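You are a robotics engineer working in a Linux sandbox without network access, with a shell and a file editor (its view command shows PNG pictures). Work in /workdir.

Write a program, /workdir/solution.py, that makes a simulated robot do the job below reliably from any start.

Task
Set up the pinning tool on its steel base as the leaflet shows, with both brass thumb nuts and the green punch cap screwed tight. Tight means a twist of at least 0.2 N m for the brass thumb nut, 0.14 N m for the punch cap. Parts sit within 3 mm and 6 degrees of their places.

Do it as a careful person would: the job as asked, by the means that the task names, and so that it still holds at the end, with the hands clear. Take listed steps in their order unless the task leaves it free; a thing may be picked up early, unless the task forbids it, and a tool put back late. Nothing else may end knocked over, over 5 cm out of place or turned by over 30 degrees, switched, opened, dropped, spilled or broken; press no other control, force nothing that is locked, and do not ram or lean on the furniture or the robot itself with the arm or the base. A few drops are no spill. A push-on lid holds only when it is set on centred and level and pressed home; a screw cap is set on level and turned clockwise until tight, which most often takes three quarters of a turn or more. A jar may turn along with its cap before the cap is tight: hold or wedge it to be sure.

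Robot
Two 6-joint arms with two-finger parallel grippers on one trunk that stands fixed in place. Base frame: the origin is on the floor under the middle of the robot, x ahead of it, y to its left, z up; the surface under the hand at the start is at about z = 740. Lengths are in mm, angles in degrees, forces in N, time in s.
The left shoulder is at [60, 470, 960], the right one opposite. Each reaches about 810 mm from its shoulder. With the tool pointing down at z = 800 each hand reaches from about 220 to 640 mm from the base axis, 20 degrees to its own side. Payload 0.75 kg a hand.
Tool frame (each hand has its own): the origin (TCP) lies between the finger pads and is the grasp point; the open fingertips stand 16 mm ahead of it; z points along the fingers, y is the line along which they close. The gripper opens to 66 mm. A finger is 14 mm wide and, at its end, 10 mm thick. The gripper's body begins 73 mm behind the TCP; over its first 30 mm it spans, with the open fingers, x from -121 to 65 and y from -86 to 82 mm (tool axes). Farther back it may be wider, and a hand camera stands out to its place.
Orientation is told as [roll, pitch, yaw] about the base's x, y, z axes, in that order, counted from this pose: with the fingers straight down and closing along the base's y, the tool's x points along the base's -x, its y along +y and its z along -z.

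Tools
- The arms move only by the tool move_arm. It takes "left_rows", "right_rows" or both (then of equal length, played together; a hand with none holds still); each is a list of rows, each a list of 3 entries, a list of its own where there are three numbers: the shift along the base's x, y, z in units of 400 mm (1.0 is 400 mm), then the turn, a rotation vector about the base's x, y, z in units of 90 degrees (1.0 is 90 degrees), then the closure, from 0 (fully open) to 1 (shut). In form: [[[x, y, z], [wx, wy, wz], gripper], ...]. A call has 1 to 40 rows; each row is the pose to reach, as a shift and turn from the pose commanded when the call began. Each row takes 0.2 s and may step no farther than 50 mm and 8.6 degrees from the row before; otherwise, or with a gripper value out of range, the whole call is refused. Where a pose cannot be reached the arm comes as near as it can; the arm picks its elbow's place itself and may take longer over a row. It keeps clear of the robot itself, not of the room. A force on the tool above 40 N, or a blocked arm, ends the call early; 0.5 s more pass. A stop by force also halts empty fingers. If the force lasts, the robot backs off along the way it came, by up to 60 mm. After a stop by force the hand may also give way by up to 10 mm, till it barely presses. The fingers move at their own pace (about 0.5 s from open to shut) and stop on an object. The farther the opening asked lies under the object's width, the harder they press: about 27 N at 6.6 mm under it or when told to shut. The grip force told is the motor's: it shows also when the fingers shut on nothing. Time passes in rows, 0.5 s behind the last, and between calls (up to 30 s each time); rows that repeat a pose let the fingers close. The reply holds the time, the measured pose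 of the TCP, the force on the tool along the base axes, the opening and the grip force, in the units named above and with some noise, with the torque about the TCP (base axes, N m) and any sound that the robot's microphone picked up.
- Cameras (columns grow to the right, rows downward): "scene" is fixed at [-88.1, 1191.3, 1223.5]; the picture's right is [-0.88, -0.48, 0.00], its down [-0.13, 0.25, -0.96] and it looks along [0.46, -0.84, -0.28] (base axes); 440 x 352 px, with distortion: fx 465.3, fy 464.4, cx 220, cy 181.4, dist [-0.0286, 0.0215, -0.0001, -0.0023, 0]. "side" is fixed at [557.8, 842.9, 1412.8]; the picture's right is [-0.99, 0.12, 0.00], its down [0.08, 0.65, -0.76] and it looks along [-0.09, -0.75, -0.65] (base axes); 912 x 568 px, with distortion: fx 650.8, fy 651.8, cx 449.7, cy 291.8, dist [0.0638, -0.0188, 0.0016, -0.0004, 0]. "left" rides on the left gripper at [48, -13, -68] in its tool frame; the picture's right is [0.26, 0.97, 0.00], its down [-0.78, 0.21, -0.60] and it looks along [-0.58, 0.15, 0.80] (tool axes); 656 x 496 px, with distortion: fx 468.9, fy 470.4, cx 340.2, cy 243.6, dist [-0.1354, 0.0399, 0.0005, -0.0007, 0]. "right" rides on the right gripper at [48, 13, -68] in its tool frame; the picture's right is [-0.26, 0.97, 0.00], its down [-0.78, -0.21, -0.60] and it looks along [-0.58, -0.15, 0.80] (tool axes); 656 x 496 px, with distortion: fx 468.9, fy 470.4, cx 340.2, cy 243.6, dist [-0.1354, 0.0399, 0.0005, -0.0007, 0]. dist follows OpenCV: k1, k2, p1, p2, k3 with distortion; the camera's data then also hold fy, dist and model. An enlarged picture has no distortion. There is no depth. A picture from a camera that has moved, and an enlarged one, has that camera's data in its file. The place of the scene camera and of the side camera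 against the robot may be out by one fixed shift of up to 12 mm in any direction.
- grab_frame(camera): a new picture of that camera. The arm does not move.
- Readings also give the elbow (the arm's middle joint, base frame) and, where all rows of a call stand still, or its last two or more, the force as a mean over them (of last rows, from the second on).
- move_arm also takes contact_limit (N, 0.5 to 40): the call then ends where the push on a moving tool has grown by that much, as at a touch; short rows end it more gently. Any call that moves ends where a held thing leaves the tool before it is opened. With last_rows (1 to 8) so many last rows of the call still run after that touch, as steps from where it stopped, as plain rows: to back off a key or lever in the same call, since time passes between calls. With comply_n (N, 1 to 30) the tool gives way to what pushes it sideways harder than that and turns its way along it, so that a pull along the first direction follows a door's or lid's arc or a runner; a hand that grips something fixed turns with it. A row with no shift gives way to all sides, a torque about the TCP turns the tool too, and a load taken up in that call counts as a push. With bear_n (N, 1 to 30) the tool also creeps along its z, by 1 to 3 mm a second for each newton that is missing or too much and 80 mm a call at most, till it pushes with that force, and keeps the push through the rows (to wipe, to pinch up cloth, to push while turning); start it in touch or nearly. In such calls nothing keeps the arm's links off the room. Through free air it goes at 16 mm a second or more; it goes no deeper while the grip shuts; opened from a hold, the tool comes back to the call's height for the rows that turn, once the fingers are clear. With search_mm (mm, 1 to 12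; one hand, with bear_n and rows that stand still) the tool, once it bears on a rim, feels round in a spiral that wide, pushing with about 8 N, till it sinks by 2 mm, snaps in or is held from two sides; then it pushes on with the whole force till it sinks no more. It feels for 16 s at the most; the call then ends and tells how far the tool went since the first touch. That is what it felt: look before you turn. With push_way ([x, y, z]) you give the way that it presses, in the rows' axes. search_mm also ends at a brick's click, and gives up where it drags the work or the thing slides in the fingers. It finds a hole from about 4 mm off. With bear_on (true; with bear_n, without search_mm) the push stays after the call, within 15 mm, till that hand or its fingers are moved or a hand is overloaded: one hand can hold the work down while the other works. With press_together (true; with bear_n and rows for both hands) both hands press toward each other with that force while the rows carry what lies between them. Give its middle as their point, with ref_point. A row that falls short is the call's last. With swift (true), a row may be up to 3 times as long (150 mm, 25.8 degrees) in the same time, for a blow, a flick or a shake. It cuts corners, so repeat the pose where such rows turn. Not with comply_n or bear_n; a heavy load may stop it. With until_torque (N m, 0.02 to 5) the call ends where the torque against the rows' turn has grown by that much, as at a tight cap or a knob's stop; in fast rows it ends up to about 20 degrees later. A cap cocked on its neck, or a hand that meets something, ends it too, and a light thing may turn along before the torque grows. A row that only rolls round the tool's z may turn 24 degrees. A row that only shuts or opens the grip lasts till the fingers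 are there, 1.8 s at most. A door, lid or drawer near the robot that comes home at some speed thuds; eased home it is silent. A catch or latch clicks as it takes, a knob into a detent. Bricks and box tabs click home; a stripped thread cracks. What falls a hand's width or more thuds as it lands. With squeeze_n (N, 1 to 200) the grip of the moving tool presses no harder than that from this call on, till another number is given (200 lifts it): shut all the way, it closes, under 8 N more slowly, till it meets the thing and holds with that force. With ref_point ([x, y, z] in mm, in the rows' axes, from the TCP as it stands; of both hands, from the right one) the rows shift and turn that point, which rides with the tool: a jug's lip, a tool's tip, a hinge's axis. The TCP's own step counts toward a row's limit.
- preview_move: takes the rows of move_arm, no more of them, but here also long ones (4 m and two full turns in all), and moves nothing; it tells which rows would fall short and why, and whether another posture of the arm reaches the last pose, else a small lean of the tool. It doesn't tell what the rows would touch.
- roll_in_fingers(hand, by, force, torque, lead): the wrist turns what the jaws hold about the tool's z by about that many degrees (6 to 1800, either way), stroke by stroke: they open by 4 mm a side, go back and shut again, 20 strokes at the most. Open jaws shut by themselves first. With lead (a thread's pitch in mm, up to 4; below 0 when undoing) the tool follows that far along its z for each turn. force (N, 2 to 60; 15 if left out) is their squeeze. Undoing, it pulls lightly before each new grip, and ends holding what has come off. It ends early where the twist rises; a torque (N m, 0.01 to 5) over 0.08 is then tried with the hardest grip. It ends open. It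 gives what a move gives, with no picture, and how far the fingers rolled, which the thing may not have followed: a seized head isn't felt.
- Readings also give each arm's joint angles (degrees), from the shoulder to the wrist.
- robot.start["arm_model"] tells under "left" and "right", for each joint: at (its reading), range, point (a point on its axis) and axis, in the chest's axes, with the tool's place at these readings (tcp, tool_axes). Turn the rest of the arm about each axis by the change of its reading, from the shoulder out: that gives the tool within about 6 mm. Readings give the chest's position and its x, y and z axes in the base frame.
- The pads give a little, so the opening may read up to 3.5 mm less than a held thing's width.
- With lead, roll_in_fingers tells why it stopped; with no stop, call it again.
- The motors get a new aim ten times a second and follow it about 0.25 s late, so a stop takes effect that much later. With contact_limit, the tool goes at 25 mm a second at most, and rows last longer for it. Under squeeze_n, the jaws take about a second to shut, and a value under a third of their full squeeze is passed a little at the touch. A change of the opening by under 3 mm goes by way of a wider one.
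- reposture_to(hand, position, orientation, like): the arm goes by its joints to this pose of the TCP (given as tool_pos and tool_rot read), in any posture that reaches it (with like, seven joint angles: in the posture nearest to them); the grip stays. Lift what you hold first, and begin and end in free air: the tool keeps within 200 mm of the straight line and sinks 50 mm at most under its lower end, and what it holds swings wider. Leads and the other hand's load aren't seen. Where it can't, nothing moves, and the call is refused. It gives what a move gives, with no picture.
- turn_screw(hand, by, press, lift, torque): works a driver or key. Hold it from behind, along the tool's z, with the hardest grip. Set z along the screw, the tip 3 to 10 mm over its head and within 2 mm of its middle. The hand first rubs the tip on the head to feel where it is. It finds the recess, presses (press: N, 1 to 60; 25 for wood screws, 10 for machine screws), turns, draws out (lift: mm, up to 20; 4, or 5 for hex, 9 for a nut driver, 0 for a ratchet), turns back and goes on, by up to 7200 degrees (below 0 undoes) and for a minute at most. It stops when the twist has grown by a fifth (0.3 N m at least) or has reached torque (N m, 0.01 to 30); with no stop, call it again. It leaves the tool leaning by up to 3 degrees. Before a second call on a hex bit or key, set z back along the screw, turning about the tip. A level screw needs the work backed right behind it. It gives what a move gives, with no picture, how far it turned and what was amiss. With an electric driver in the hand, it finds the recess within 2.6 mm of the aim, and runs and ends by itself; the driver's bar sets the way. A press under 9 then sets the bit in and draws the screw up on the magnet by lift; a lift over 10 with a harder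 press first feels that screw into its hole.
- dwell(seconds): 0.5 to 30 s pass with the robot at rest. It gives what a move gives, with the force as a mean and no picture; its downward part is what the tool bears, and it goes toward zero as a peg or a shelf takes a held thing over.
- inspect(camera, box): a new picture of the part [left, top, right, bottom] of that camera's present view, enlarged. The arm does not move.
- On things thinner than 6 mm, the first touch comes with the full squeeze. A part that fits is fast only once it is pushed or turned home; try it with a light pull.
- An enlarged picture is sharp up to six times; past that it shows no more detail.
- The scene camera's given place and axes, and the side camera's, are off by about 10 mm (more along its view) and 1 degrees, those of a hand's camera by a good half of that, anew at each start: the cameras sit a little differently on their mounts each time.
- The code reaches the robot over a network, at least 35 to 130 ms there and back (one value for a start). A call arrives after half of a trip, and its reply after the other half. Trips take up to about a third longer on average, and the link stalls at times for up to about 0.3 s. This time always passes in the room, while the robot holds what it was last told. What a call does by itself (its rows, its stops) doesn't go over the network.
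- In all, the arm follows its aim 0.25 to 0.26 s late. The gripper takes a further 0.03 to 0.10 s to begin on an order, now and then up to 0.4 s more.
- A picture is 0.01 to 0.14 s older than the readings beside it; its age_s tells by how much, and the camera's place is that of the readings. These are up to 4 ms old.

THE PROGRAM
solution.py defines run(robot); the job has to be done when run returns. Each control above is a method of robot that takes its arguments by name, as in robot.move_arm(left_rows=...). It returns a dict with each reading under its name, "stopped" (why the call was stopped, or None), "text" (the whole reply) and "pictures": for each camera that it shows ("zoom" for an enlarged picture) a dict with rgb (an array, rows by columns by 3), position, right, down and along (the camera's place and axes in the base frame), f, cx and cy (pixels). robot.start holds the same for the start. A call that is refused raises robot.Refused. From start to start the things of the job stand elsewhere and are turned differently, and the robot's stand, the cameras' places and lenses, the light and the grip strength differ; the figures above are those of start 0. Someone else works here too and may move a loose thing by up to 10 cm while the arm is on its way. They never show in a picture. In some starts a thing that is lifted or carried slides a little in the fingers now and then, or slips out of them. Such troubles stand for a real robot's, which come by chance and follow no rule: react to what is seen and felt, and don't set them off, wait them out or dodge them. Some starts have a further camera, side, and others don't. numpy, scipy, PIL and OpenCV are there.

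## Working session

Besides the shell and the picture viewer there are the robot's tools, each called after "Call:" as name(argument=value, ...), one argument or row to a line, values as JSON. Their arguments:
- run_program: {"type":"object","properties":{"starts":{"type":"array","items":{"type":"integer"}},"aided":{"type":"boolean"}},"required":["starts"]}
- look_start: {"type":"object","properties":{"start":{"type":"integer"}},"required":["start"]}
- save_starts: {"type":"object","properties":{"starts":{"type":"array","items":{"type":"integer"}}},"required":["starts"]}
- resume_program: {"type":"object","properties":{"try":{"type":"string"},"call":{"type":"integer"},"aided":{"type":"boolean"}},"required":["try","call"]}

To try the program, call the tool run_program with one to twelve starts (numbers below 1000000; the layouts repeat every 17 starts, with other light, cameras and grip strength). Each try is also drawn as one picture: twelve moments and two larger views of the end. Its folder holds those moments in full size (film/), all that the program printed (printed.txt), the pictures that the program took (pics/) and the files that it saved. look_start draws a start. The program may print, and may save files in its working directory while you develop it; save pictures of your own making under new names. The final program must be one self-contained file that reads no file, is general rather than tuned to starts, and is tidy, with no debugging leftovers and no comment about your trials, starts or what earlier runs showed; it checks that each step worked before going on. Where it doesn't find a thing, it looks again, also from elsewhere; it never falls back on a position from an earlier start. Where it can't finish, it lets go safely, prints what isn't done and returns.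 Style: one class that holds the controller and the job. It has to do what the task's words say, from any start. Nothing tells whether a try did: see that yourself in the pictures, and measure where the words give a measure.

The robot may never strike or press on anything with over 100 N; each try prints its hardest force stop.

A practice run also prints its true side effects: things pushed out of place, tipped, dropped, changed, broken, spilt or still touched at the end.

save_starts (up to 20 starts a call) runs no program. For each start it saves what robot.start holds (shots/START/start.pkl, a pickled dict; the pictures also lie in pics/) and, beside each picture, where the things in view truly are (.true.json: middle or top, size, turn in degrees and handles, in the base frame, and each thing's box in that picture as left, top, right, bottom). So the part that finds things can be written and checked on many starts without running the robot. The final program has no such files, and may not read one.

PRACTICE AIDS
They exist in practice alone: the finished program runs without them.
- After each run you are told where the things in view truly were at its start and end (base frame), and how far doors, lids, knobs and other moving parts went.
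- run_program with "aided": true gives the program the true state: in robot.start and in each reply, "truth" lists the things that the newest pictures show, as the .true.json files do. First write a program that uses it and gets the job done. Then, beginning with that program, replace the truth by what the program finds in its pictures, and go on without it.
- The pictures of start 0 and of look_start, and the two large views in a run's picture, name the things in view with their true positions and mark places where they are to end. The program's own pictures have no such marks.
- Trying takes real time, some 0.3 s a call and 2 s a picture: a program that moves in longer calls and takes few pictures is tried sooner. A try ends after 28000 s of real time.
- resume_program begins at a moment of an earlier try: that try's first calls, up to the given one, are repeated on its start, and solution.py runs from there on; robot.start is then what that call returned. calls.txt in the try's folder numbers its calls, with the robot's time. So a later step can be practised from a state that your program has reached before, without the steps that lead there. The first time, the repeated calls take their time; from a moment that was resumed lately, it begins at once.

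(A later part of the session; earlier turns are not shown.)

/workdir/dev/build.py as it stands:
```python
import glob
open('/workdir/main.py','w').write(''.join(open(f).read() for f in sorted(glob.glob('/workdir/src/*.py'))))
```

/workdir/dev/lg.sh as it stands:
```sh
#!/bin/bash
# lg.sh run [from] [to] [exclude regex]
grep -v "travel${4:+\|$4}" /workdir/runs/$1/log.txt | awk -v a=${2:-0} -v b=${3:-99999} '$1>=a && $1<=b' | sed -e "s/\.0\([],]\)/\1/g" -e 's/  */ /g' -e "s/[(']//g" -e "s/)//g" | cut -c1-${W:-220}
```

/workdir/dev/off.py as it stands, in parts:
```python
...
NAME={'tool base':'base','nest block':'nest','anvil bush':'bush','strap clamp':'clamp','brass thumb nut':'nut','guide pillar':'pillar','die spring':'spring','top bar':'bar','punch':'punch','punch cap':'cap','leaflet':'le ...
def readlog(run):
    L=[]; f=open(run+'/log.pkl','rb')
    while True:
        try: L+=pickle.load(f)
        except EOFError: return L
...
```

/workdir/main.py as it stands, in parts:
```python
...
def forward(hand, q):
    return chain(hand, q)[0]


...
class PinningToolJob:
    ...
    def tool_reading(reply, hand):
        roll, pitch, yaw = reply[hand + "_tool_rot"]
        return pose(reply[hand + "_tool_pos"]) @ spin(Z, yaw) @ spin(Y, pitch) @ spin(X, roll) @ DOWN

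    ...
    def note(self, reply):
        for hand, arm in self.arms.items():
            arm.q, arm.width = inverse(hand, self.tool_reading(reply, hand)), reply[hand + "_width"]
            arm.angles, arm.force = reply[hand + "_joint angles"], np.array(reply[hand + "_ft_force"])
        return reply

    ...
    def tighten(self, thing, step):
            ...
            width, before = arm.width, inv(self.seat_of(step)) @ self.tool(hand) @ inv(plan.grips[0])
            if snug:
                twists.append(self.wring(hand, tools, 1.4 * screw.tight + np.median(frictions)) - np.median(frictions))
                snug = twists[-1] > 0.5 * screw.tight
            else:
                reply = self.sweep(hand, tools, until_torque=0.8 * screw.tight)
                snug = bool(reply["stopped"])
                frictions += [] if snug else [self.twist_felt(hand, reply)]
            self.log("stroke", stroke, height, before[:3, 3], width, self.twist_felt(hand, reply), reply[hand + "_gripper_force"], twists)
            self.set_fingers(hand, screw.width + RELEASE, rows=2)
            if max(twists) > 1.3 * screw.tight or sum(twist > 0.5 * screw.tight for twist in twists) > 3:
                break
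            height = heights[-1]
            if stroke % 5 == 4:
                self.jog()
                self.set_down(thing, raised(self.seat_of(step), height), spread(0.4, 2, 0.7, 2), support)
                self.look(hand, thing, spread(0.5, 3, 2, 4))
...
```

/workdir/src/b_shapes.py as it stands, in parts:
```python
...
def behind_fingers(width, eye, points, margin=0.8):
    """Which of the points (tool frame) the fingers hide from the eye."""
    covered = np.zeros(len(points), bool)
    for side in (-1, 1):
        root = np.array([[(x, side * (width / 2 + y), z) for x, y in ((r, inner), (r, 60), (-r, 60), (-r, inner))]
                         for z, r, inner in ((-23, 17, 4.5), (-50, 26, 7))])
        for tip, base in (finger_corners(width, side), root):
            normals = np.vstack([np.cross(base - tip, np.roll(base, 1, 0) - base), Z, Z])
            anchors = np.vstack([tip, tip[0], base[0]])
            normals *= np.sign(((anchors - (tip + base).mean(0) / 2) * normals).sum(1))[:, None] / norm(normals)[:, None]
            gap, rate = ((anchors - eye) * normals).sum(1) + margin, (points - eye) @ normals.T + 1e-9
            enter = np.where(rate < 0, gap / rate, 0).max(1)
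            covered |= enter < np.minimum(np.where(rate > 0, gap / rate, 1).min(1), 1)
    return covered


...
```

View /tmp/m.png

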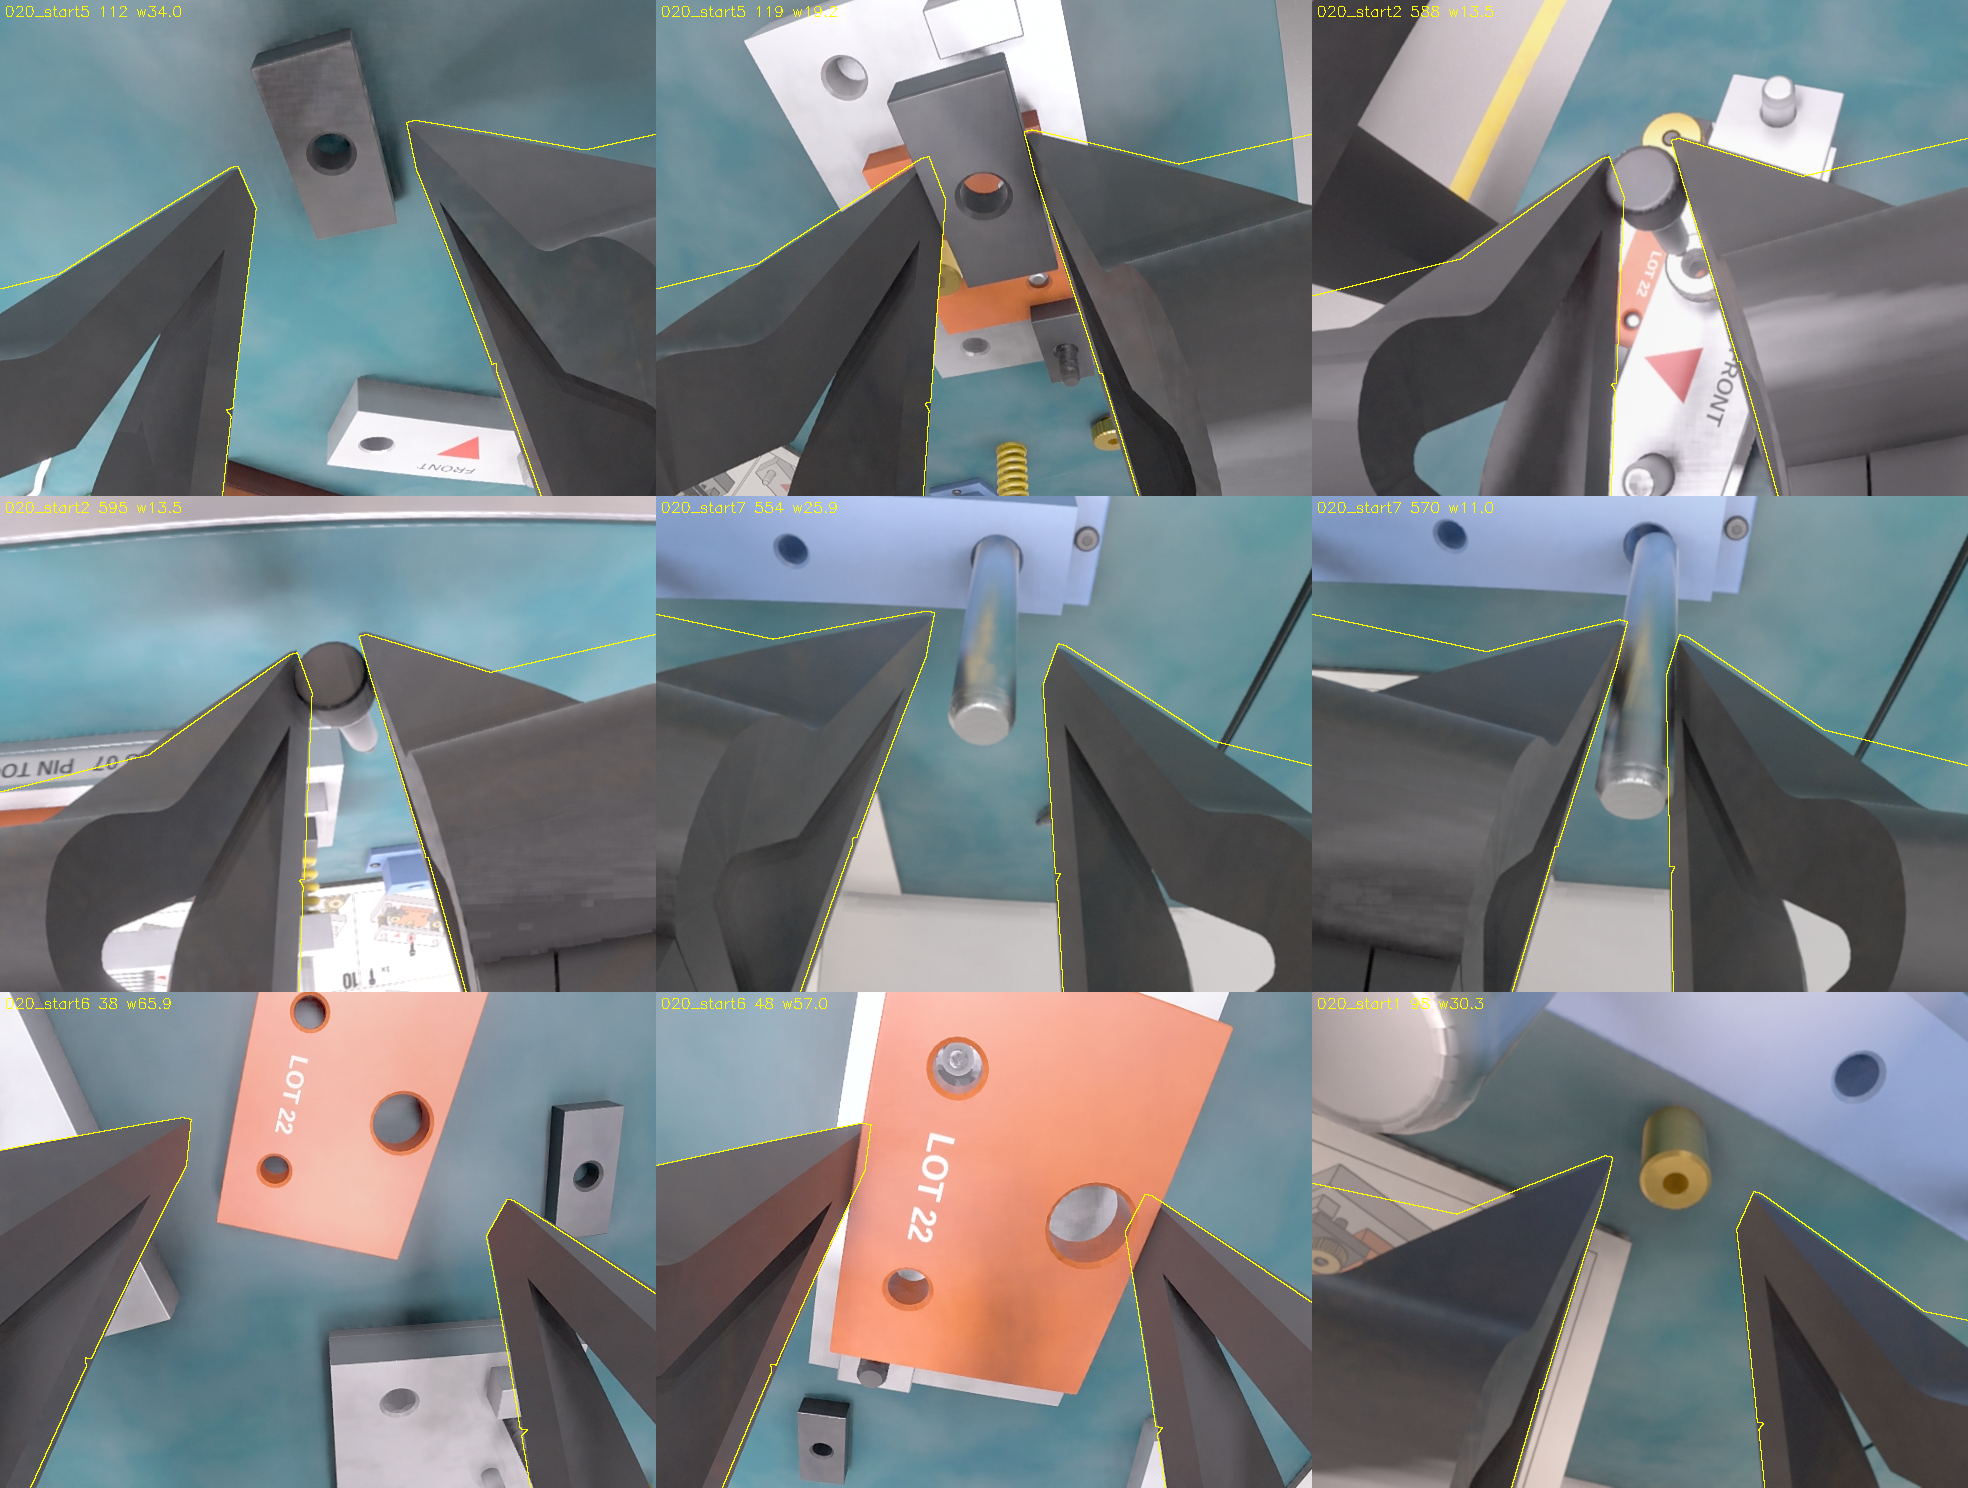

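```bash
cd /workdir; sed -i 's/((-23, 17, 4.5), (-50, 26, 7))/((-22, 16, 4.2), (-50, 24, 7))/' src/b_shapes.py; python3 dev/build.py; W=200 dev/lg.sh 020_start1 92 106 TRUTH; echo; W=200 dev/lg.sh 020_start7 188 225 TRUTH; cat > dev/tr.py <<'EOF'
# tr.py run kind from to : truth changes
from off import *
L=readlog('/workdir/runs/'+sys.argv[1]); last={}
for d in L:
    if int(sys.argv[3])<=d['n']<=int(sys.argv[4]):
        v=[(t['centre'],t['yaw'],t['tilt']) for t in d.get('truth',[]) if NAME.get(t['name'])==sys.argv[2]]
        c=d.get('ctl'); 
        if v!=last: print(d['n'],str(v).replace('.0',''),(d[c['hand']+'_tool_pos'],d[c['hand']+'_width'],d[c['hand']+'_gripper_force'],d[c['hand']+'_ft_force']) if c else '')
        last=v
EOF
cd dev; python3 tr.py 020_start1 bush 92 110;  python3 tr.py 020_start7 bush 188 225
```

```text
93 look {base: 0.87, nest: 0.97}
93 placed nest True 0.07 -0.74 0.35
93 CHECKPOINT nest0 t 218.20 cpu 78.59 MB 398
93 plan bush left 7.63 False [-11.52 57.17 52.24 -3.35 69.58 -28.52]
95 look {rack: 0.57, bush: 0.77}
97 steer 1 1.74
98 doubt bush 0.73 0.82 [ 0.4 0.22 0.17 -0.06 0.08 -0.03]
98 look {rack: 0.52, pillar 1: 0.55, bush: 0.82}
102 steer 3 1.06
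103 gripped bush 14.30 16
105 TEXT [stopped in row 7 left hand: the held thing left the tool; the commanded pose is now the measured one]
105 stopped stopped in row 7 left hand: the held thing left the tool; the commanded pose is now the measured one
105 TROUBLE the left arm was stopped: stopped in row 7 left hand: the held thing left the tool; the commanded pose is now the measured one
105 CHECKPOINT recover t 239.00 cpu 80.71 MB 398

190 look {base: 0.89, bar: 0.66, nest: 0.9, clamp 2: 0.79}
190 placed nest True 0.65 -0.53 0.71
190 CHECKPOINT nest0 t 432.40 cpu 119.43 MB 404
190 plan bush left 4.91 False [-38.02 31.07 106.4 -0.21 28.31 -2.51]
192 look {base: 0.76, nest: 0.7, nut 1: 0.71, nut 2: 0.63, bush: 0.81}
194 steer 1 1.44
195 look {base: 0.73, nest: 0.78, nut 2: 0.66, bush: 0.85}
197 steer 1 1.17
198 gripped bush 14.30 16
200 TEXT [stopped in row 10 left hand: the held thing left the tool; the commanded pose is now the measured one]
200 stopped stopped in row 10 left hand: the held thing left the tool; the commanded pose is now the measured one
200 TROUBLE the left arm was stopped: stopped in row 10 left hand: the held thing left the tool; the commanded pose is now the measured one
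200 CHECKPOINT recover t 451.10 cpu 122.51 MB 404
207 find bush [428.87 180.28] 0.72 0.63 2
207 search bush 2 [428.87 180.28 738.29]
207 plan bush left 4.91 False [-37.75 31.54 105.52 -0.32 28.66 -2.21]
209 look {base: 0.77, nest: 0.72, nut 1: 0.75, nut 2: 0.68, bush: 0.82}
210 steer 0 1.04
211 look {base: 0.73, nest: 0.76, nut 2: 0.71, bush: 0.88}
214 steer 2 0.98
215 gripped bush 14.70 16
218 look {bush: 0.88, nest: 0.79}
219 steer 0 0.48
220 steer 0 1.29
221 look {bush: 0.9}
221 align 0 [-0.1 0.43] 0.63
221 seat [530.91 82.66 757.97] part [ 0.12 -0.4 16.63 -0.33 -0.09 -0.05]
222 lower 0 6.26 [-0.04 -0.79] [0.5, 0.4, 0.3]
223 lower 0 0.86 [-0.31 -1.01] [0.9, -0.6, -0.3]
224 lower 0 1.80 [-0.38 -0.68] [1.7, -0.7, 0.4]
225 lower 0 1.49 [-0.41 -0.58] [-1.4, 3.5, 1.2]
92 [([615, 342, 752], -175, 0)] ([456.9, 145.1, 812.6], 65.8, 0.1, [2.6, -2.0, -1.0])
103 [([616, 342, 752], -175, 1)] ([619.0, 346.5, 771.8], 14.3, 33.1, [-2.1, 0.0, 0.8])
104 [([615, 342, 773], -175, 1)] ([618.1, 346.9, 792.6], 14.3, 32.5, [1.2, -0.8, -1.7])
105 [([614, 327, 752], 176, 62)] ([622.3, 346.0, 887.6], 0.0, 26.1, [0.4, -0.6, 2.0])
106 [([613, 322, 748], 170, 90)] ([622.3, 346.0, 887.2], 0.0, 26.0, [1.4, 0.4, 0.7])
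188 [([420, 181, 752], 127, 0)] ([510.1, 86.7, 785.1], 65.8, 0.1, [-0.9, -0.3, 0.3])
199 [([421, 180, 775], 127, 0)] ([422.4, 185.8, 795.0], 14.3, 32.8, [-0.5, 0.2, -2.6])
200 [([423, 180, 752], 136, 0)] ([464.6, 148.9, 858.2], 0.0, 26.0, [2.7, -1.9, -1.2])
215 [([423, 180, 752], 135, 1)] ([423.6, 186.3, 770.8], 14.7, 33.1, [2.2, -1.6, 0.2])
216 [([423, 179, 777], 135, 1)] ([423.5, 185.2, 796.4], 14.7, 33.3, [0.6, -0.5, -2.5])
217 [([526, 81, 810], 133, 1)] ([526.3, 87.1, 829.0], 14.7, 32.4, [1.3, -0.2, 0.6])
218 [([526, 81, 809], 133, 1)] 
219 [([525, 83, 797], 133, 0)] ([524.9, 88.9, 815.8], 14.7, 33.2, [0.0, 1.0, 0.0])
220 [([525, 82, 788], 133, 0)] ([525.2, 88.3, 807.3], 14.7, 32.8, [-0.8, 0.4, 1.0])
222 [([525, 82, 783], 133, 0)] ([525.1, 88.4, 802.6], 14.6, 32.5, [0.5, 0.4, 0.3])
223 [([525, 82, 778], 133, 0)] ([524.9, 88.2, 797.2], 14.6, 33.1, [0.9, -0.6, -0.3])
224 [([525, 82, 773], 133, 0)] ([524.8, 88.6, 791.6], 14.6, 33.1, [1.7, -0.7, 0.4])
225 [([525, 83, 772], 133, 0)] ([524.8, 88.6, 791.3], 14.6, 32.6, [-1.4, 3.5, 1.2])
```

```bash
cd /workdir; for s in 0 1 2 3 4 5 6 7; do echo "== $s $(grep -a 'gripped' runs/020_start$s/log.txt | awk '{printf "%s %s, ",$3,$(NF-1)}' | cut -c1-230)"; grep -a "plan bush" runs/020_start$s/log.txt | head -1; grep -a "stroke 1 " runs/020_start$s/log.txt | head -1;  done; cat > dev/held.py <<'EOF'
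# list in-finger doubts
import sys,re
for r in sys.argv[1:]:
    held=None
    for l in open(f'/workdir/runs/{r}/log.txt'):
        w=l.split()
        if len(w)<3: continue
        if w[1]=='gripped': held=w[2]
        if w[1] in('seated','plan','TROUBLE'): held=None
        if w[1]=='doubt' and w[2]==held: print(r,l.strip()[:120])
EOF
python3 dev/held.py 020_start{0,1,2,3,4,5,6,7}
```

```text
== 0 nest 57.20, nest 57.10, bush 14.80, clamp 19.30, clamp 19.40, nut 26.70, nut 25.80, pillar 11.20, pillar 11.00, spring 20.90, spring 20.70, bar 20.50, 
83 plan bush left 5.20 False [-55.13  48.32  70.85  11.03  55.46 -54.9 ]
196 stroke 1 5.60 [0.15 0.46 5.94] 26.70 0.05 27.00 [0]
== 1 nest 57.00, bush 14.30, 
93 plan bush left 7.63 False [-11.52  57.17  52.24  -3.35  69.58 -28.52]
== 2 cap 29.90, nest 57.00, bush 14.70, clamp 19.50, clamp 19.30, nut 26.50, nut 26.60, pillar 10.80, pillar 11.20, spring 20.50, spring 20.70, bar 43.80, punch 13.50, 
116 plan bush left 5.01 False [-62.3   47.53  73.15   8.05  48.33 -35.23]
219 stroke 1 5.96 [-0.38  0.93  7.11] 26.40 0.05 32.90 [0]
== 3 nest 56.90, nest 57.30, bush 14.40, clamp 19.40, clamp 43.30, nut 26.00, nut 26.50, pillar 11.10, pillar 11.10, spring 20.60, spring 20.60, bar 43.90, punch 13.50, cap 30.00, 
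115 plan bush left 4.96 False [ -5.31  21.62 124.87  -3.75  19.91  10.02]
246 stroke 1 6.53 [0.09 0.46 4.9 ] 25.90 0.06 33.50 [0]
== 4 nest 57.00, bush 14.10, clamp 19.20, clamp 43.20, nut 26.20, nut 25.80, pillar 11.20, pillar 11.10, spring 20.20, spring 20.70, bar 44.00, punch 13.50, cap 30.40, 
101 plan bush left 4.86 False [-26.69  15.97 136.66  -1.34  15.6    5.12]
210 stroke 1 6.15 [-1.19 -1.29  6.93] 26.20 0.10 33.30 [0]
== 5 nest 57.00, bush 14.60, clamp 19.50, clamp 19.20, 
60 plan bush left 4.85 False [-15.64  29.03 110.09   0.96  28.3   -4.13]
== 6 nest 57.00, bush 14.20, clamp 19.10, clamp 19.10, nut 26.20, nut 26.60, pillar 11.20, pillar 10.90, spring 20.70, spring 20.10, bar 43.90, punch 13.60, cap 29.90, 
58 plan bush left 4.85 False [-49.61  16.32 135.91  -2.06  16.75   7.52]
170 stroke 1 5.75 [-0.29  1.19  6.16] 26.30 0.07 33.10 [0]
== 7 cap 29.70, nest 56.90, nest 57.30, bush 14.30, bush 14.70, clamp 19.60, clamp 19.40, nut 26.60, nut 25.80, pillar 11.00, 
190 plan bush left 4.91 False [-38.02  31.07 106.4   -0.21  28.31  -2.51]
323 stroke 1 5.92 [0.07 0.23 6.81] 26.40 0.07 32.90 [0]
020_start3 675 doubt cap 0.62 0.69 [-0.06 -0.24  0.12 -0.89  0.18 -0.13]
020_start4 573 doubt punch 0.54 0.68 [ 0.27 -0.13 -0.35  0.02  2.94 -0.32]
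020_start6 122 doubt clamp 1 0.72 0.82 [-0.1  -0.02 -0.14 -0.26  1.01  0.09]
020_start6 398 doubt pillar 2 0.61 0.69 [-0.48 -2.31 -2.93 -4.55  1.13 -0.13]
020_start6 478 doubt bar 0.70 0.78 [-0.44 -0.12  0.24 -0.24  0.99  0.49]
```

```bash
cd /workdir/dev; python3 tr.py 020_start4 clamp 120 420 | cut -c1-150 | awk '{k=$5 $10} k!=l{print} {l=k}' ; cd ..; W=170 dev/lg.sh 020_start4 150 420 "TRUTH\|steer\|lower\|align\|TEXT\|wring\|stroke" | tail -48; echo; W=170 dev/lg.sh 020_start3 548 570 TRUTH
```

```text
120 [([611, -182, 744], -71, 0), ([508, -118, 744], -12, 0)] ([359.2, -3.9, 798.6], 14.1, 32.8, [-3.3, 4.1, 2.5])
135 [([611, -182, 744], -71, 0), ([420, 22, 824], -10, 1)] ([415.5, 23.7, 840.6], 19.2, 32.8, [-1.6, -3.0, -1.1])
145 [([611, -182, 744], -71, 0), ([421, 21, 777], -11, 0)] ([416.5, 23.7, 793.2], 19.2, 32.3, [-1.3, -1.4, 2.1])
159 [([310, 42, 825], -10, 0), ([421, 21, 776], -11, 0)] ([309.4, 42.9, 843.0], 43.2, 33.3, [-0.1, -3.7, -0.4])
230 [([310, 42, 776], -10, 0), ([420, 22, 776], -10, 0)] ([421.3, 22.7, 804.4], 26.5, 32.9, [5.0, -5.0, 0.1])
247 [([310, 42, 776], -9, 0), ([420, 23, 776], -10, 0)] ([421.8, 24.2, 803.3], 25.9, 32.7, [0.4, -1.3, -0.6])
258 [([310, 42, 776], -9, 0), ([420, 25, 776], -4, 0)] ([420.0, 26.3, 795.4], 36.7, 0.1, [1.2, -2.0, 0.4])
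259 [([310, 42, 776], -9, 0), ([420, 25, 776], -1, 0)] ([420.1, 25.5, 799.7], 36.7, 0.1, [0.6, -1.4, -0.4])
263 [([309, 43, 776], -8, 0), ([420, 27, 776], 0, 0)] ([420.1, 26.6, 800.7], 26.0, 33.5, [1.0, -2.6, -0.2])
274 [([310, 42, 776], -9, 0), ([420, 26, 776], -1, 0)] ([420.2, 24.9, 803.7], 25.8, 32.8, [-2.9, 4.9, -0.7])
292 [([310, 42, 776], -9, 0), ([420, 26, 776], 0, 0)] ([420.4, 25.9, 805.2], 26.0, 33.0, [-2.2, 2.9, 0.5])
347 [([310, 43, 777], -9, 0), ([420, 26, 776], -1, 0)] ([309.4, 43.4, 808.1], 26.0, 32.5, [1.8, -5.3, 0.3])
396 [([309, 45, 776], -10, 0), ([419, 27, 776], -1, 0)] ([310.2, 45.9, 801.4], 25.9, 32.4, [1.4, -2.1, 3.7])
157 gripped clamp 2 43.20 44
160 look {clamp 2: 0.92, base: 0.86, rack: 0.9, nest: 0.94, pillar 1: 0.8, punch: 0.6, spring 2: 0.8, nut 2: 0.8, bush: 0.86}
164 look {clamp 2: 0.91, base: 0.77, rack: 0.89, nest: 0.93, punch: 0.61, spring 2: 0.8, nut 2: 0.82, bush: 0.9}
168 seat [309.89 40.17 771.34] part [ 1.5 -0.55 26.82 -0.25 -0.2 -0.13]
175 seated clamp 2 [ 55.62 -23.29 32.8 ]
178 look {base: 0.93, rack: 0.9, nest: 0.92, pillar 1: 0.75, clamp 2: 0.91, punch: 0.64, spring 2: 0.8, nut 2: 0.86}
178 placed clamp 2 True 0.88 -0.71 0.21
178 CHECKPOINT clamp56 t 355.40 cpu 96.86 MB 393
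178 plan nut 2 left 0.55 False [-49.74 23.36 124.94 -0.1 23.95 4.84]
181 look {base: 0.82, bar: 0.7, clamp 1: 0.76, nut 2: 0.83}
183 look {nut 2: 0.79}
185 gripped nut 2 26.20 27.60
188 look {nut 2: 0.73, base: 0.89, bar: 0.72, clamp 1: 0.86}
191 look {nut 2: 0.76, base: 0.97, bar: 0.71, clamp 1: 0.82}
192 seat [420.42 20.3 780.28] part [ 0.64 0.24 16.65 -0.21 -0.34 0.13]
197 seated nut 2 [-56.19 -21.93 48.45]
200 look {base: 0.99, bar: 0.74, clamp 1: 0.87, nut 2: 0.79}
200 placed nut 2 True 0.32 7.01 0.29
202 look {base: 0.95, bar: 0.74, clamp 1: 0.75, punch: 0.39, nut 1: 0.71, nut 2: 0.8}
227 look {base: 0.88, bar: 0.82, clamp 1: 0.85, nut 2: 0.77}
227 progress 0.2036439149478066, 4.8686814019300755, 0.3439787787903015
257 look {base: 0.9, clamp 1: 0.92, nut 2: 0.75}
257 progress 0.2362527840385617, 2.0630851655673723, 0.4285385251269398
285 stopped stopped in row 11 left hand: the torque grew by the amount asked; the commanded pose is now the measured one
287 look {base: 0.96, bar: 0.67, nest: 0.98, clamp 1: 0.29, nut 2: 0.74}
287 progress 0.24482542930317744, -0.5478922742784107, 0.3846727968739003
297 tightened nut 2 [0, 0.3083406087930048]
298 look {base: 0.96, bar: 0.74, clamp 1: 0.28, punch: 0.42, nut 2: 0.81}
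298 placed nut 2 True 0.21 -0.39 0.44
298 CHECKPOINT nut-56 t 643.20 cpu 107.60 MB 393
298 plan nut 1 left 0.37 False [-33.65 51.72 66.5 1.43 61.91 43.63]
301 look {bar: 0.78, nut 1: 0.8}
307 look {rack: 0.74, bar: 0.81, nut 1: 0.8}
313 gripped nut 1 25.80 27.60
316 look {nut 1: 0.74, base: 0.88, nest: 0.83, clamp 1: 0.46, clamp 2: 0.95, punch: 0.54, nut 2: 0.79, bush: 0.97}
319 look {nut 1: 0.76, base: 0.88, nest: 0.87, clamp 1: 0.41, clamp 2: 0.91, punch: 0.61, nut 2: 0.79, bush: 0.88}
322 seat [309.45 41.62 780.34] part [ 0.72 0.04 16.73 0.09 0.17 0.27]
328 seated nut 1 [ 55.75 -21.85 47.81]
331 look {base: 0.92, bar: 0.72, nest: 0.85, clamp 1: 0.45, clamp 2: 0.95, punch: 0.49, nut 1: 0.74, nut 2: 0.79, bush: 0.87}
331 placed nut 1 True 0.19 7.03 0.29
333 look {base: 0.85, nest: 0.95, clamp 2: 0.81, punch: 0.55, nut 1: 0.79, bush: 0.89}
361 look {base: 0.9, nest: 0.84, clamp 2: 0.88, nut 1: 0.76}
361 progress 0.043690105027249466, 4.709814608733382, 0.4845948978150985
386 look {base: 0.89, nest: 0.86, clamp 2: 0.87, nut 1: 0.74}
386 progress 0.1279602482085128, 2.0665209520899452, 0.32405077941410265
413 stopped stopped in row 13 left hand: the torque grew by the amount asked; the commanded pose is now the measured one
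415 look {base: 0.85, nest: 0.88, clamp 2: 0.89, nut 1: 0.76, nut 2: 0.67, bush: 0.88}
415 progress 0.20008460394722632, -0.3566549533076113, 0.18494136382320953

548 lower 3 -3.58 [-2.16 2.81] [0.2, 0.6, 0.2]
549 lower 0 50.27 [-0.87 0.63] [-1.2, 2.3, -0.4]
550 lower 0 40.35 [-0.54 -0.43] [1.1, 0.6, 0.3]
551 lower 0 28.78 [-0.8 0.07] [-0.1, -0.6, 0.8]
552 lower 0 17.19 [-0.45 -0.5 ] [-1.1, 1.5, -0.1]
553 lower 0 5.66 [-0.76 -0.45] [0.3, -0.6, 0.8]
554 lower 0 2.90 [-0.6 0.51] [0.6, 1.6, 0.6]
555 lower 0 1.51 [-0.65 0.24] [-1, 2.3, 0.6]
556 lower 0 1.51 [-0.65 0.04] [-2.3, 0.9, 1.3]
557 lower 3 0.60 [-0.29 -0.58] [-0.3, 2.4, 2.3]
558 seated spring 2 [67.48 22.51 20.09]
561 look {base: 0.99, nest: 0.96, pillar 2: 0.67, spring 2: 0.81, bush: 0.85}
561 placed spring 2 True 0.96 -0.02 0.37
561 CHECKPOINT spring68 t 1126.20 cpu 153.38 MB 418
561 plan bar right 12.09 False [31.66 65.22 43.43 7.39 96.13 16.08]
564 TROUBLE the right hand has met something
564 CHECKPOINT recover t 1141.30 cpu 154.02 MB 418
565 plan bar right 12.09 False [31.66 65.22 43.43 7.39 96.13 16.08]
567 TROUBLE the right hand has met something
567 CHECKPOINT recover t 1146.70 cpu 154.21 MB 418
568 plan bar right 12.09 False [31.66 65.22 43.43 7.39 96.13 16.08]
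570 look {bar: 0.82}
```

```bash
cd /workdir; cat dev/jt.py | head -30; W=170 dev/lg.sh 020_start4 240 276 "TRUTH"; cat > dev/jt.py <<'EOF'
from off import *
L=readlog('/workdir/runs/'+sys.argv[1])
for d in L:
    c=d.get('ctl')
    if c and int(sys.argv[2])<=d['n']<=int(sys.argv[3]):
        h=c['hand']; e=forward(h,c['q'])[:3,3]-forward(h,c['aim'])[:3,3]
        print(d['n'],h[0],len(d['kw'][h+'_rows']),'q',np.degrees(c['q']).round(1),'q-aim',np.degrees(c['q']-c['aim']).round(2),'cmd-q',np.degrees(c['command']-c['q']).round(2),'b',np.degrees(c['bias']).round(1),'e',e.round(1),'z',d[h+'_tool_pos'][2],'F',d[h+'_ft_force'],'w',d[h+'_width'])
EOF
cd dev; python3 jt.py 020_start4 246 270 | sed 's/  */ /g'; python3 jt.py 020_start3 560 572 | sed 's/  */ /g'
```

```text
from off import *
def track(run,prev=None):
    """rebuild commands from rows"""
    L=pickle.load(open(f'runs/{run}/log.pkl','rb')); return L
run,ck,a,b=sys.argv[1],sys.argv[2],int(sys.argv[3]),int(sys.argv[4])
d=pickle.load(open(ck,'rb')); cmd={h:d['arms'][h].command for h in HANDS}
np.set_printoptions(precision=2,suppress=True,linewidth=200,formatter={'float':lambda x:f'{x:6.2f}'})
prev=None
for e in track(run):
    if e['name']!='move_arm': continue
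    for h in HANDS:
        if h+'_rows' in e['kw']:
            r=e['kw'][h+'_rows'][-1]; T=forward(h,cmd[h]); T[:3,3]+=np.array(r[0])*400; T[:3,:3]=rot(np.array(r[1])*90*DEG)@T[:3,:3]
            q=inverse(h,PinningToolJob.tool_reading(e,h)); c=inverse(h,T); dc=c-cmd[h]; cmd[h]=q if e['stopped'] else c
            if a<=e['n']<=b: print(e['n'],len(e['kw'][h+'_rows']),f"w{e[h+'_width']:4.0f}",'dc',np.degrees(dc[:5]),'dq',np.degrees((q-prev)[:5]),'c-q',np.degrees((c-q)[:5]),e[h+'_tool_pos'],e[h+'_ft_force'])
            prev=q
242 steer 3 1.92
244 stroke 7 0.95 [ 0.19 -0.57 -0.84] 26.40 0.08 33.00 [0]
246 steer 0 1.86
248 stroke 8 0.08 [ 0.22 -1.44 0.46] 25.90 0.03 33.60 [0]
253 steer 3 1.69
255 stroke 9 0.00 [ 1.52 -0.72 -1.33] 25.70 0.03 33.10 [0]
257 look {base: 0.9, clamp 1: 0.92, nut 2: 0.75}
257 progress 0.2362527840385617, 2.0630851655673723, 0.4285385251269398
261 steer 3 2.81
263 stroke 10 0.00 [ 0.94 -0.86 -1.56] 26.00 0.03 33.50 [0]
268 steer 3 2.38
270 stroke 11 0.00 [ 1.18 -1.52 -2.14] 26.00 0.07 32.50 [0]
273 steer 1 1.81
275 stroke 12 0.00 [ 1.13 -0.18 1.03] 25.80 0.08 33.10 [0]
246 l 25 q [-51.4 57.3 46. 1.5 77.5 -82.6] q-aim [ 0.21 0.01 -0.25 -0.18 0.72 0.34] cmd-q [ 0.13 -1.96 -0.27 0.03 -0.3 -0.54] b [-0. -0.1 -0.1 0.1 0.1 0.1] e [0.3 2. 1.2] z 803.3 F [1.3, 0.1, -0.5] w 37.1
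247 l 4 q [-51.5 57.1 46.4 1.5 77. -82.9] q-aim [ 0.18 -0.19 0.14 -0.12 0.23 -0. ] cmd-q [ 0.15 -1.77 -0.66 -0.03 0.2 -0.19] b [-0.1 -0.1 -0.1 0.1 -0.1 0. ] e [0.5 1.6 1.2] z 803.3 F [0.4, -1.3, -0.6] w 25.9
248 l 25 q [-51.6 56.9 46.8 1.5 76.5 67. ] q-aim [-0.18 -0.16 0.41 0.02 -0.45 -0.09] cmd-q [ 0.34 -1.61 -1.07 -0.05 0.66 0.39] b [-0.1 -0.1 -0.1 0.1 -0.1 0. ] e [-1.3 -1.2 -0.4] z 802.8 F [0.5, -3.1, -0.1] w 25.9
249 l 2 q [-51.6 57. 46.5 1.6 76.7 67.1] q-aim [-0.17 -0.07 0.06 0.06 -0.3 0.02] cmd-q [ 0.33 -1.7 -0.73 -0.09 0.51 0.28] b [-0.1 -0.1 -0.1 0.1 -0.1 0. ] e [-0.6 -1.7 0.4] z 803.6 F [1.3, -0.5, -0.1] w 36.9
250 l 25 q [-51.5 57. 46.3 1.5 77.5 -82.8] q-aim [ 0.16 -0.03 -0.23 -0.04 0.76 0.06] cmd-q [ 0.17 -1.67 -0.5 -0.05 -0.26 -0.36] b [-0.1 -0.1 -0.1 0.1 -0.1 0. ] e [0.2 2.1 1.5] z 805.1 F [-0.6, 0.2, -0.1] w 36.9
251 l 1 q [-51.8 57. 46.2 1.7 77. -83.2] q-aim [-0.28 -0.56 0.57 0.13 -0.51 -0.39] cmd-q [-0.16 -0.2 -1.4 -0.18 0.25 0.03] b [-0.2 -0.1 0. 0.1 -0.3 -0. ] e [-1.4 -2. 2.8] z 805.6 F [-1.7, 3.4, 1.3] w 36.9
252 l 1 q [-51.6 57.2 45.8 1.5 77.1 -82. ] q-aim [ 0.03 -0.06 -0.31 -0.2 0.1 0.35] cmd-q [ 0.18 -0.54 -0.7 0.02 0.15 0.05] b [-0.1 0.1 -0.2 0.1 -0.2 0.1] e [ 0.5 -1.2 2.1] z 805.0 F [-1.1, 0.6, 1.5] w 36.9
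253 l 1 q [-51.6 57.3 46.2 1.5 77.3 -82. ] q-aim [-0.04 -0.02 0.12 0. 0.29 -0.01] cmd-q [ 0.24 -0.56 -0.13 0.02 -0.14 0.06] b [-0.1 0.1 -0.1 0.2 -0.2 -0. ] e [-1.2 1. -0.4] z 802.4 F [0.5, -0.1, 1.2] w 36.9
254 l 4 q [-51.5 57.3 46.3 1.4 77.1 -81.9] q-aim [-0. -0.02 0.3 -0.11 0.03 0.05] cmd-q [ 0.2 -0.56 -0.31 0.14 0.12 0. ] b [-0.1 0.1 -0.1 0.2 -0.3 -0. ] e [-1.2 0.9 -1.3] z 801.5 F [1.2, -1.6, 6.8] w 25.7
255 l 25 q [-51.5 57.5 46.1 1.6 77.3 67.8] q-aim [ 0.02 0.15 -0.2 0.28 0.2 -0.24] cmd-q [ 0.19 -0.71 -0.1 -0.15 -0.07 0.54] b [-0.1 0.1 -0.1 0.2 -0.3 -0. ] e [ 0.8 0.8 -0.4] z 801.1 F [-1.4, 1.4, 0.6] w 25.7
256 l 2 q [-51.5 57.4 46.7 1.6 77.3 68.3] q-aim [0.04 0.11 0.4 0.26 0.24 0.27] cmd-q [ 0.16 -0.67 -0.71 -0.12 -0.12 0.03] b [-0.1 0.1 -0.1 0.2 -0.3 -0. ] e [-0.9 3.2 -3.1] z 798.4 F [-2.5, 3.5, 0.8] w 36.7
258 l 25 q [-51.5 57.7 46.8 1.6 76.8 -81.4] q-aim [-0.03 0.27 -0.01 -0.01 -0.5 0.22] cmd-q [ 0.15 -0.92 -0.8 -0.07 0.42 -0.52] b [-0.1 0.1 -0.1 0.2 -0.3 -0. ] e [ 0.3 -1. -2.7] z 795.4 F [1.2, -2.0, 0.4] w 36.7
259 l 4 q [-51.5 57.4 46.6 1.5 77.2 -82.7] q-aim [-0.02 0.4 -0.2 -0.06 0.39 0.25] cmd-q [ 0.17 -2.35 -0.74 -0.01 0.03 -0.61] b [-0.1 0. -0.1 0.2 -0.1 -0.1] e [-1.3 0.9 -3. ] z 799.7 F [0.6, -1.4, -0.4] w 36.7
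260 l 1 q [-51.5 56.5 48.3 1.5 75.4 -83.1] q-aim [-0.03 -0.03 0.63 -0.02 -0.62 -0.4 ] cmd-q [ 0.26 -2.04 -0.61 0.01 0.29 -0.21] b [-0.1 -0.1 -0. 0.2 -0.3 -0.1] e [-0.8 0.4 -2.9] z 799.8 F [2.6, -4.4, -0.9] w 36.7
261 l 1 q [-51.5 56.1 48.9 1.5 75.1 -83.1] q-aim [-0.02 -0.11 0.63 0. -0.24 0.01] cmd-q [ 0.26 -1.95 -0.8 0.01 0.53 -0.22] b [-0. -0.1 -0.2 0.2 -0.1 -0. ] e [-1.4 1.3 -2. ] z 800.6 F [2.9, -4.7, -0.7] w 36.7
262 l 4 q [-51.5 56. 49. 1.6 74.9 -83.1] q-aim [-0.03 -0.21 0.72 0.08 -0.45 -0.02] cmd-q [ 0.27 -1.85 -0.89 -0.06 0.74 -0.19] b [-0. -0.1 -0.4 0.2 -0. -0. ] e [-0.9 1. -1.5] z 801.1 F [3.2, -4.6, -0.2] w 26.0
263 l 25 q [-51.4 56. 49.1 1.4 75.1 66.7] q-aim [ 0.08 0.01 0.06 -0.15 0.16 -0.27] cmd-q [ 0.18 -1.86 -0.95 0.09 0.58 0.55] b [-0. -0.1 -0.4 0.2 -0. -0. ] e [-0.3 0.9 -0.4] z 800.7 F [1.0, -2.6, -0.2] w 26.0
264 l 2 q [-51.4 56. 48.4 1.6 76. 67. ] q-aim [ 0.06 0.04 -0.65 0.05 1.13 0.07] cmd-q [ 0.21 -1.89 -0.24 -0.11 -0.39 0.21] b [-0. -0.1 -0.4 0.2 -0. -0. ] e [-0. 1.2 2.9] z 804.0 F [-1.6, 1.0, -0.4] w 36.8
265 l 25 q [-51.4 56. 48.9 1.5 75.5 -82.8] q-aim [ 0.03 -0.02 0.53 -0.09 -0.53 0.23] cmd-q [ 0.18 -1.87 -0.77 -0.03 0.14 -0.55] b [-0. -0.1 -0.4 0.2 -0. -0. ] e [-0.4 0.5 -2.5] z 801.5 F [0.7, -1.1, -1.5] w 36.8
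266 l 1 q [-51.5 56.3 47.4 1.4 76.1 -83. ] q-aim [-0.04 -0.01 -0.77 -0.1 0.59 -0.26] cmd-q [-0.28 -0.71 -0.64 0.07 -0.45 -0.29] b [-0. -0.1 -0.6 0.2 0.2 -0.1] e [ 0.4 -1.8 4. ] z 806.7 F [-1.8, 2.9, 1.0] w 36.8
267 l 1 q [-51.4 56.4 47.4 1.4 75.8 -83.1] q-aim [-0.02 -0.15 -0.12 -0.01 -0.3 -0.04] cmd-q [ 0.27 -0.56 -0.17 0.08 -0.15 -0.25] b [-0. -0.1 -0.3 0.2 -0. -0. ] e [ 1.1 -1.7 2.2] z 804.8 F [0.2, 0.1, 0.5] w 36.8
268 l 1 q [-51.4 56.5 48.1 1.4 75.7 -83.1] q-aim [ 0.02 0.04 0.3 -0.01 -0.07 0.03] cmd-q [ 0.23 -0.6 -0.55 0.09 -0.08 -0.27] b [-0. -0. -0.3 0.2 0.1 0. ] e [-0.7 1.1 -1.9] z 800.7 F [-1.9, 3.5, -0.3] w 36.8
269 l 4 q [-51.3 56.5 48.2 1.3 75.8 -83.1] q-aim [ 0.07 0.04 0.34 -0.1 0.01 0. ] cmd-q [ 0.18 -0.6 -0.59 0.18 -0.15 -0.25] b [-0. -0. -0.4 0.2 0.1 -0. ] e [-0.8 1.6 -2.1] z 800.5 F [-0.4, 0.3, 4.1] w 26.0
270 l 25 q [-51.4 56.7 47.9 1.4 76. 66.9] q-aim [-0.04 0.2 -0.25 0.12 0.19 -0.06] cmd-q [ 0.22 -0.8 -0.34 0.06 -0.34 0.35] b [-0. -0. -0.4 0.2 0.1 -0. ] e [-0. 0. -0.7] z 799.8 F [-0.3, 0.1, 7.0] w 26.0
560 l 6 q [-55.9 35.9 83.3 -0.2 58.9 65.8] q-aim [ 0.03 0.46 -0.41 -0.11 0.14 -0. ] cmd-q [-0.03 -2.42 -0.48 -0.09 -0.18 -0.21] b [ 0. -0.2 -0.1 -0.1 -0.1 0.1] e [ 0.4 -0.8 -2. ] z 821.9 F [0.1, 0.6, -1.1] w 30.9
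562 l 29 q [ 16.2 -20.2 117.7 0.5 80.7 15.6] q-aim [ 0.15 -0.32 0.05 0.21 0.17 -0.2 ] cmd-q [ 0.14 0.06 -0.86 -0.24 -0.37 -0.01] b [ 0. -0.3 0. -0.1 -0.1 0.1] e [-1.5 1. 1.2] z 1023.6 F [-1.7, -0.5, -1.0] w 30.9
563 r 18 q [ 31.4 64.7 19.8 7.9 112.3 18. ] q-aim [ 0.31 -8.67 1.52 0.1 -0.73 0.23] cmd-q [-0.12 5.17 -2.62 0.02 0.88 0.08] b [-0.1 0.2 -0.4 0.1 -0. 0. ] e [12.2 11.3 73.3] z 873.5 F [-11.1, -7.7, 4.0] w 57.8
564 r 11 q [ 31.3 64.9 20.9 7.9 111.3 18.3] q-aim [ 0.28 -8.49 2.62 0.17 -1.76 0.55] cmd-q [-0.06 -1.16 -1.79 -0.02 1.08 -0.32] b [-0.1 0.2 -0.4 0.1 -0. 0. ] e [12.1 11.4 66. ] z 866.2 F [3.2, 2.7, 0.2] w 57.8
565 r 5 q [ 31.4 66. 13.7 8.6 117.6 20.1] q-aim [ 0.01 -0.77 2.25 0.12 -1.16 0.56] cmd-q [-0.07 -0.86 -3.38 -0. 1.27 -0.26] b [-0.1 0.2 -0.4 0.1 -0. 0. ] e [-0.7 0.4 -3.1] z 892.4 F [-0.4, 0.2, -1.5] w 57.8
566 r 5 q [ 31.2 65.8 22.7 7.7 111.3 17.7] q-aim [ 0.16 -7.62 4.5 -0.07 -1.81 -0.1 ] cmd-q [-0.54 4.12 -4.7 0.06 1.83 -0.2 ] b [-0.1 0.2 -0.4 0.1 -0. 0. ] e [ 7.1 6.2 50. ] z 850.2 F [-10.1, -6.6, 2.0] w 57.8
567 r 7 q [ 31.2 66.4 22.4 7.9 111.2 17.9] q-aim [ 0.14 -6.99 4.14 0.08 -1.82 0.09] cmd-q [-0.07 -1.61 -0.31 -0.09 0.08 -0.19] b [-0.1 0.2 -0.4 0.1 -0. 0. ] e [ 6.9 6.4 45.6] z 845.8 F [4.4, 2.0, -1.0] w 57.8
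568 r 2 q [ 31.2 64.4 16.9 8.2 116.8 19. ] q-aim [ 0. -4.59 5.42 -0.31 -2.67 -0.2 ] cmd-q [-0.07 4.27 -6.53 0.43 2.79 0.5 ] b [-0.1 0.2 -0.4 0.1 -0. 0. ] e [ 1.6 0.6 17.5] z 893.1 F [-6.0, -3.5, 2.9] w 57.8
569 r 2 q [ 31.1 65.7 20.2 7.8 112.1 17.5] q-aim [ 0.04 -7.72 2. 0.06 -0.99 -0.27] cmd-q [-0.42 4.21 -2.2 -0.06 1.02 -0.02] b [-0.1 0.2 -0.4 0.1 -0. 0. ] e [11.9 8.1 62.1] z 862.3 F [-6.4, -3.1, 3.0] w 57.8
571 r 14 q [ 31.5 68.4 37.6 7.4 100.1 16.1] q-aim [ 0.08 1.77 -0.4 0.02 0.37 -0.12] cmd-q [ 0.09 0.28 -0.39 -0.05 -0.05 -0.09] b [-0.1 2.5 -1. 0. 0.3 0.1] e [ -5.1 -2.3 -13.6] z 754.2 F [5.0, 0.9, 11.2] w 58.0
572 r 2 q [ 31.3 69. 36.7 7.9 100.8 16. ] q-aim [-0.13 2.32 -1.3 0.52 1.1 -0.26] cmd-q [ 0.11 0.86 -0.33 -0.46 -0.35 0.22] b [-0.1 2.5 -1. 0. 0.3 0.1] e [ -5. -2.5 -13.9] z 753.9 F [-1.4, -1.8, 15.3] w 58.0
```

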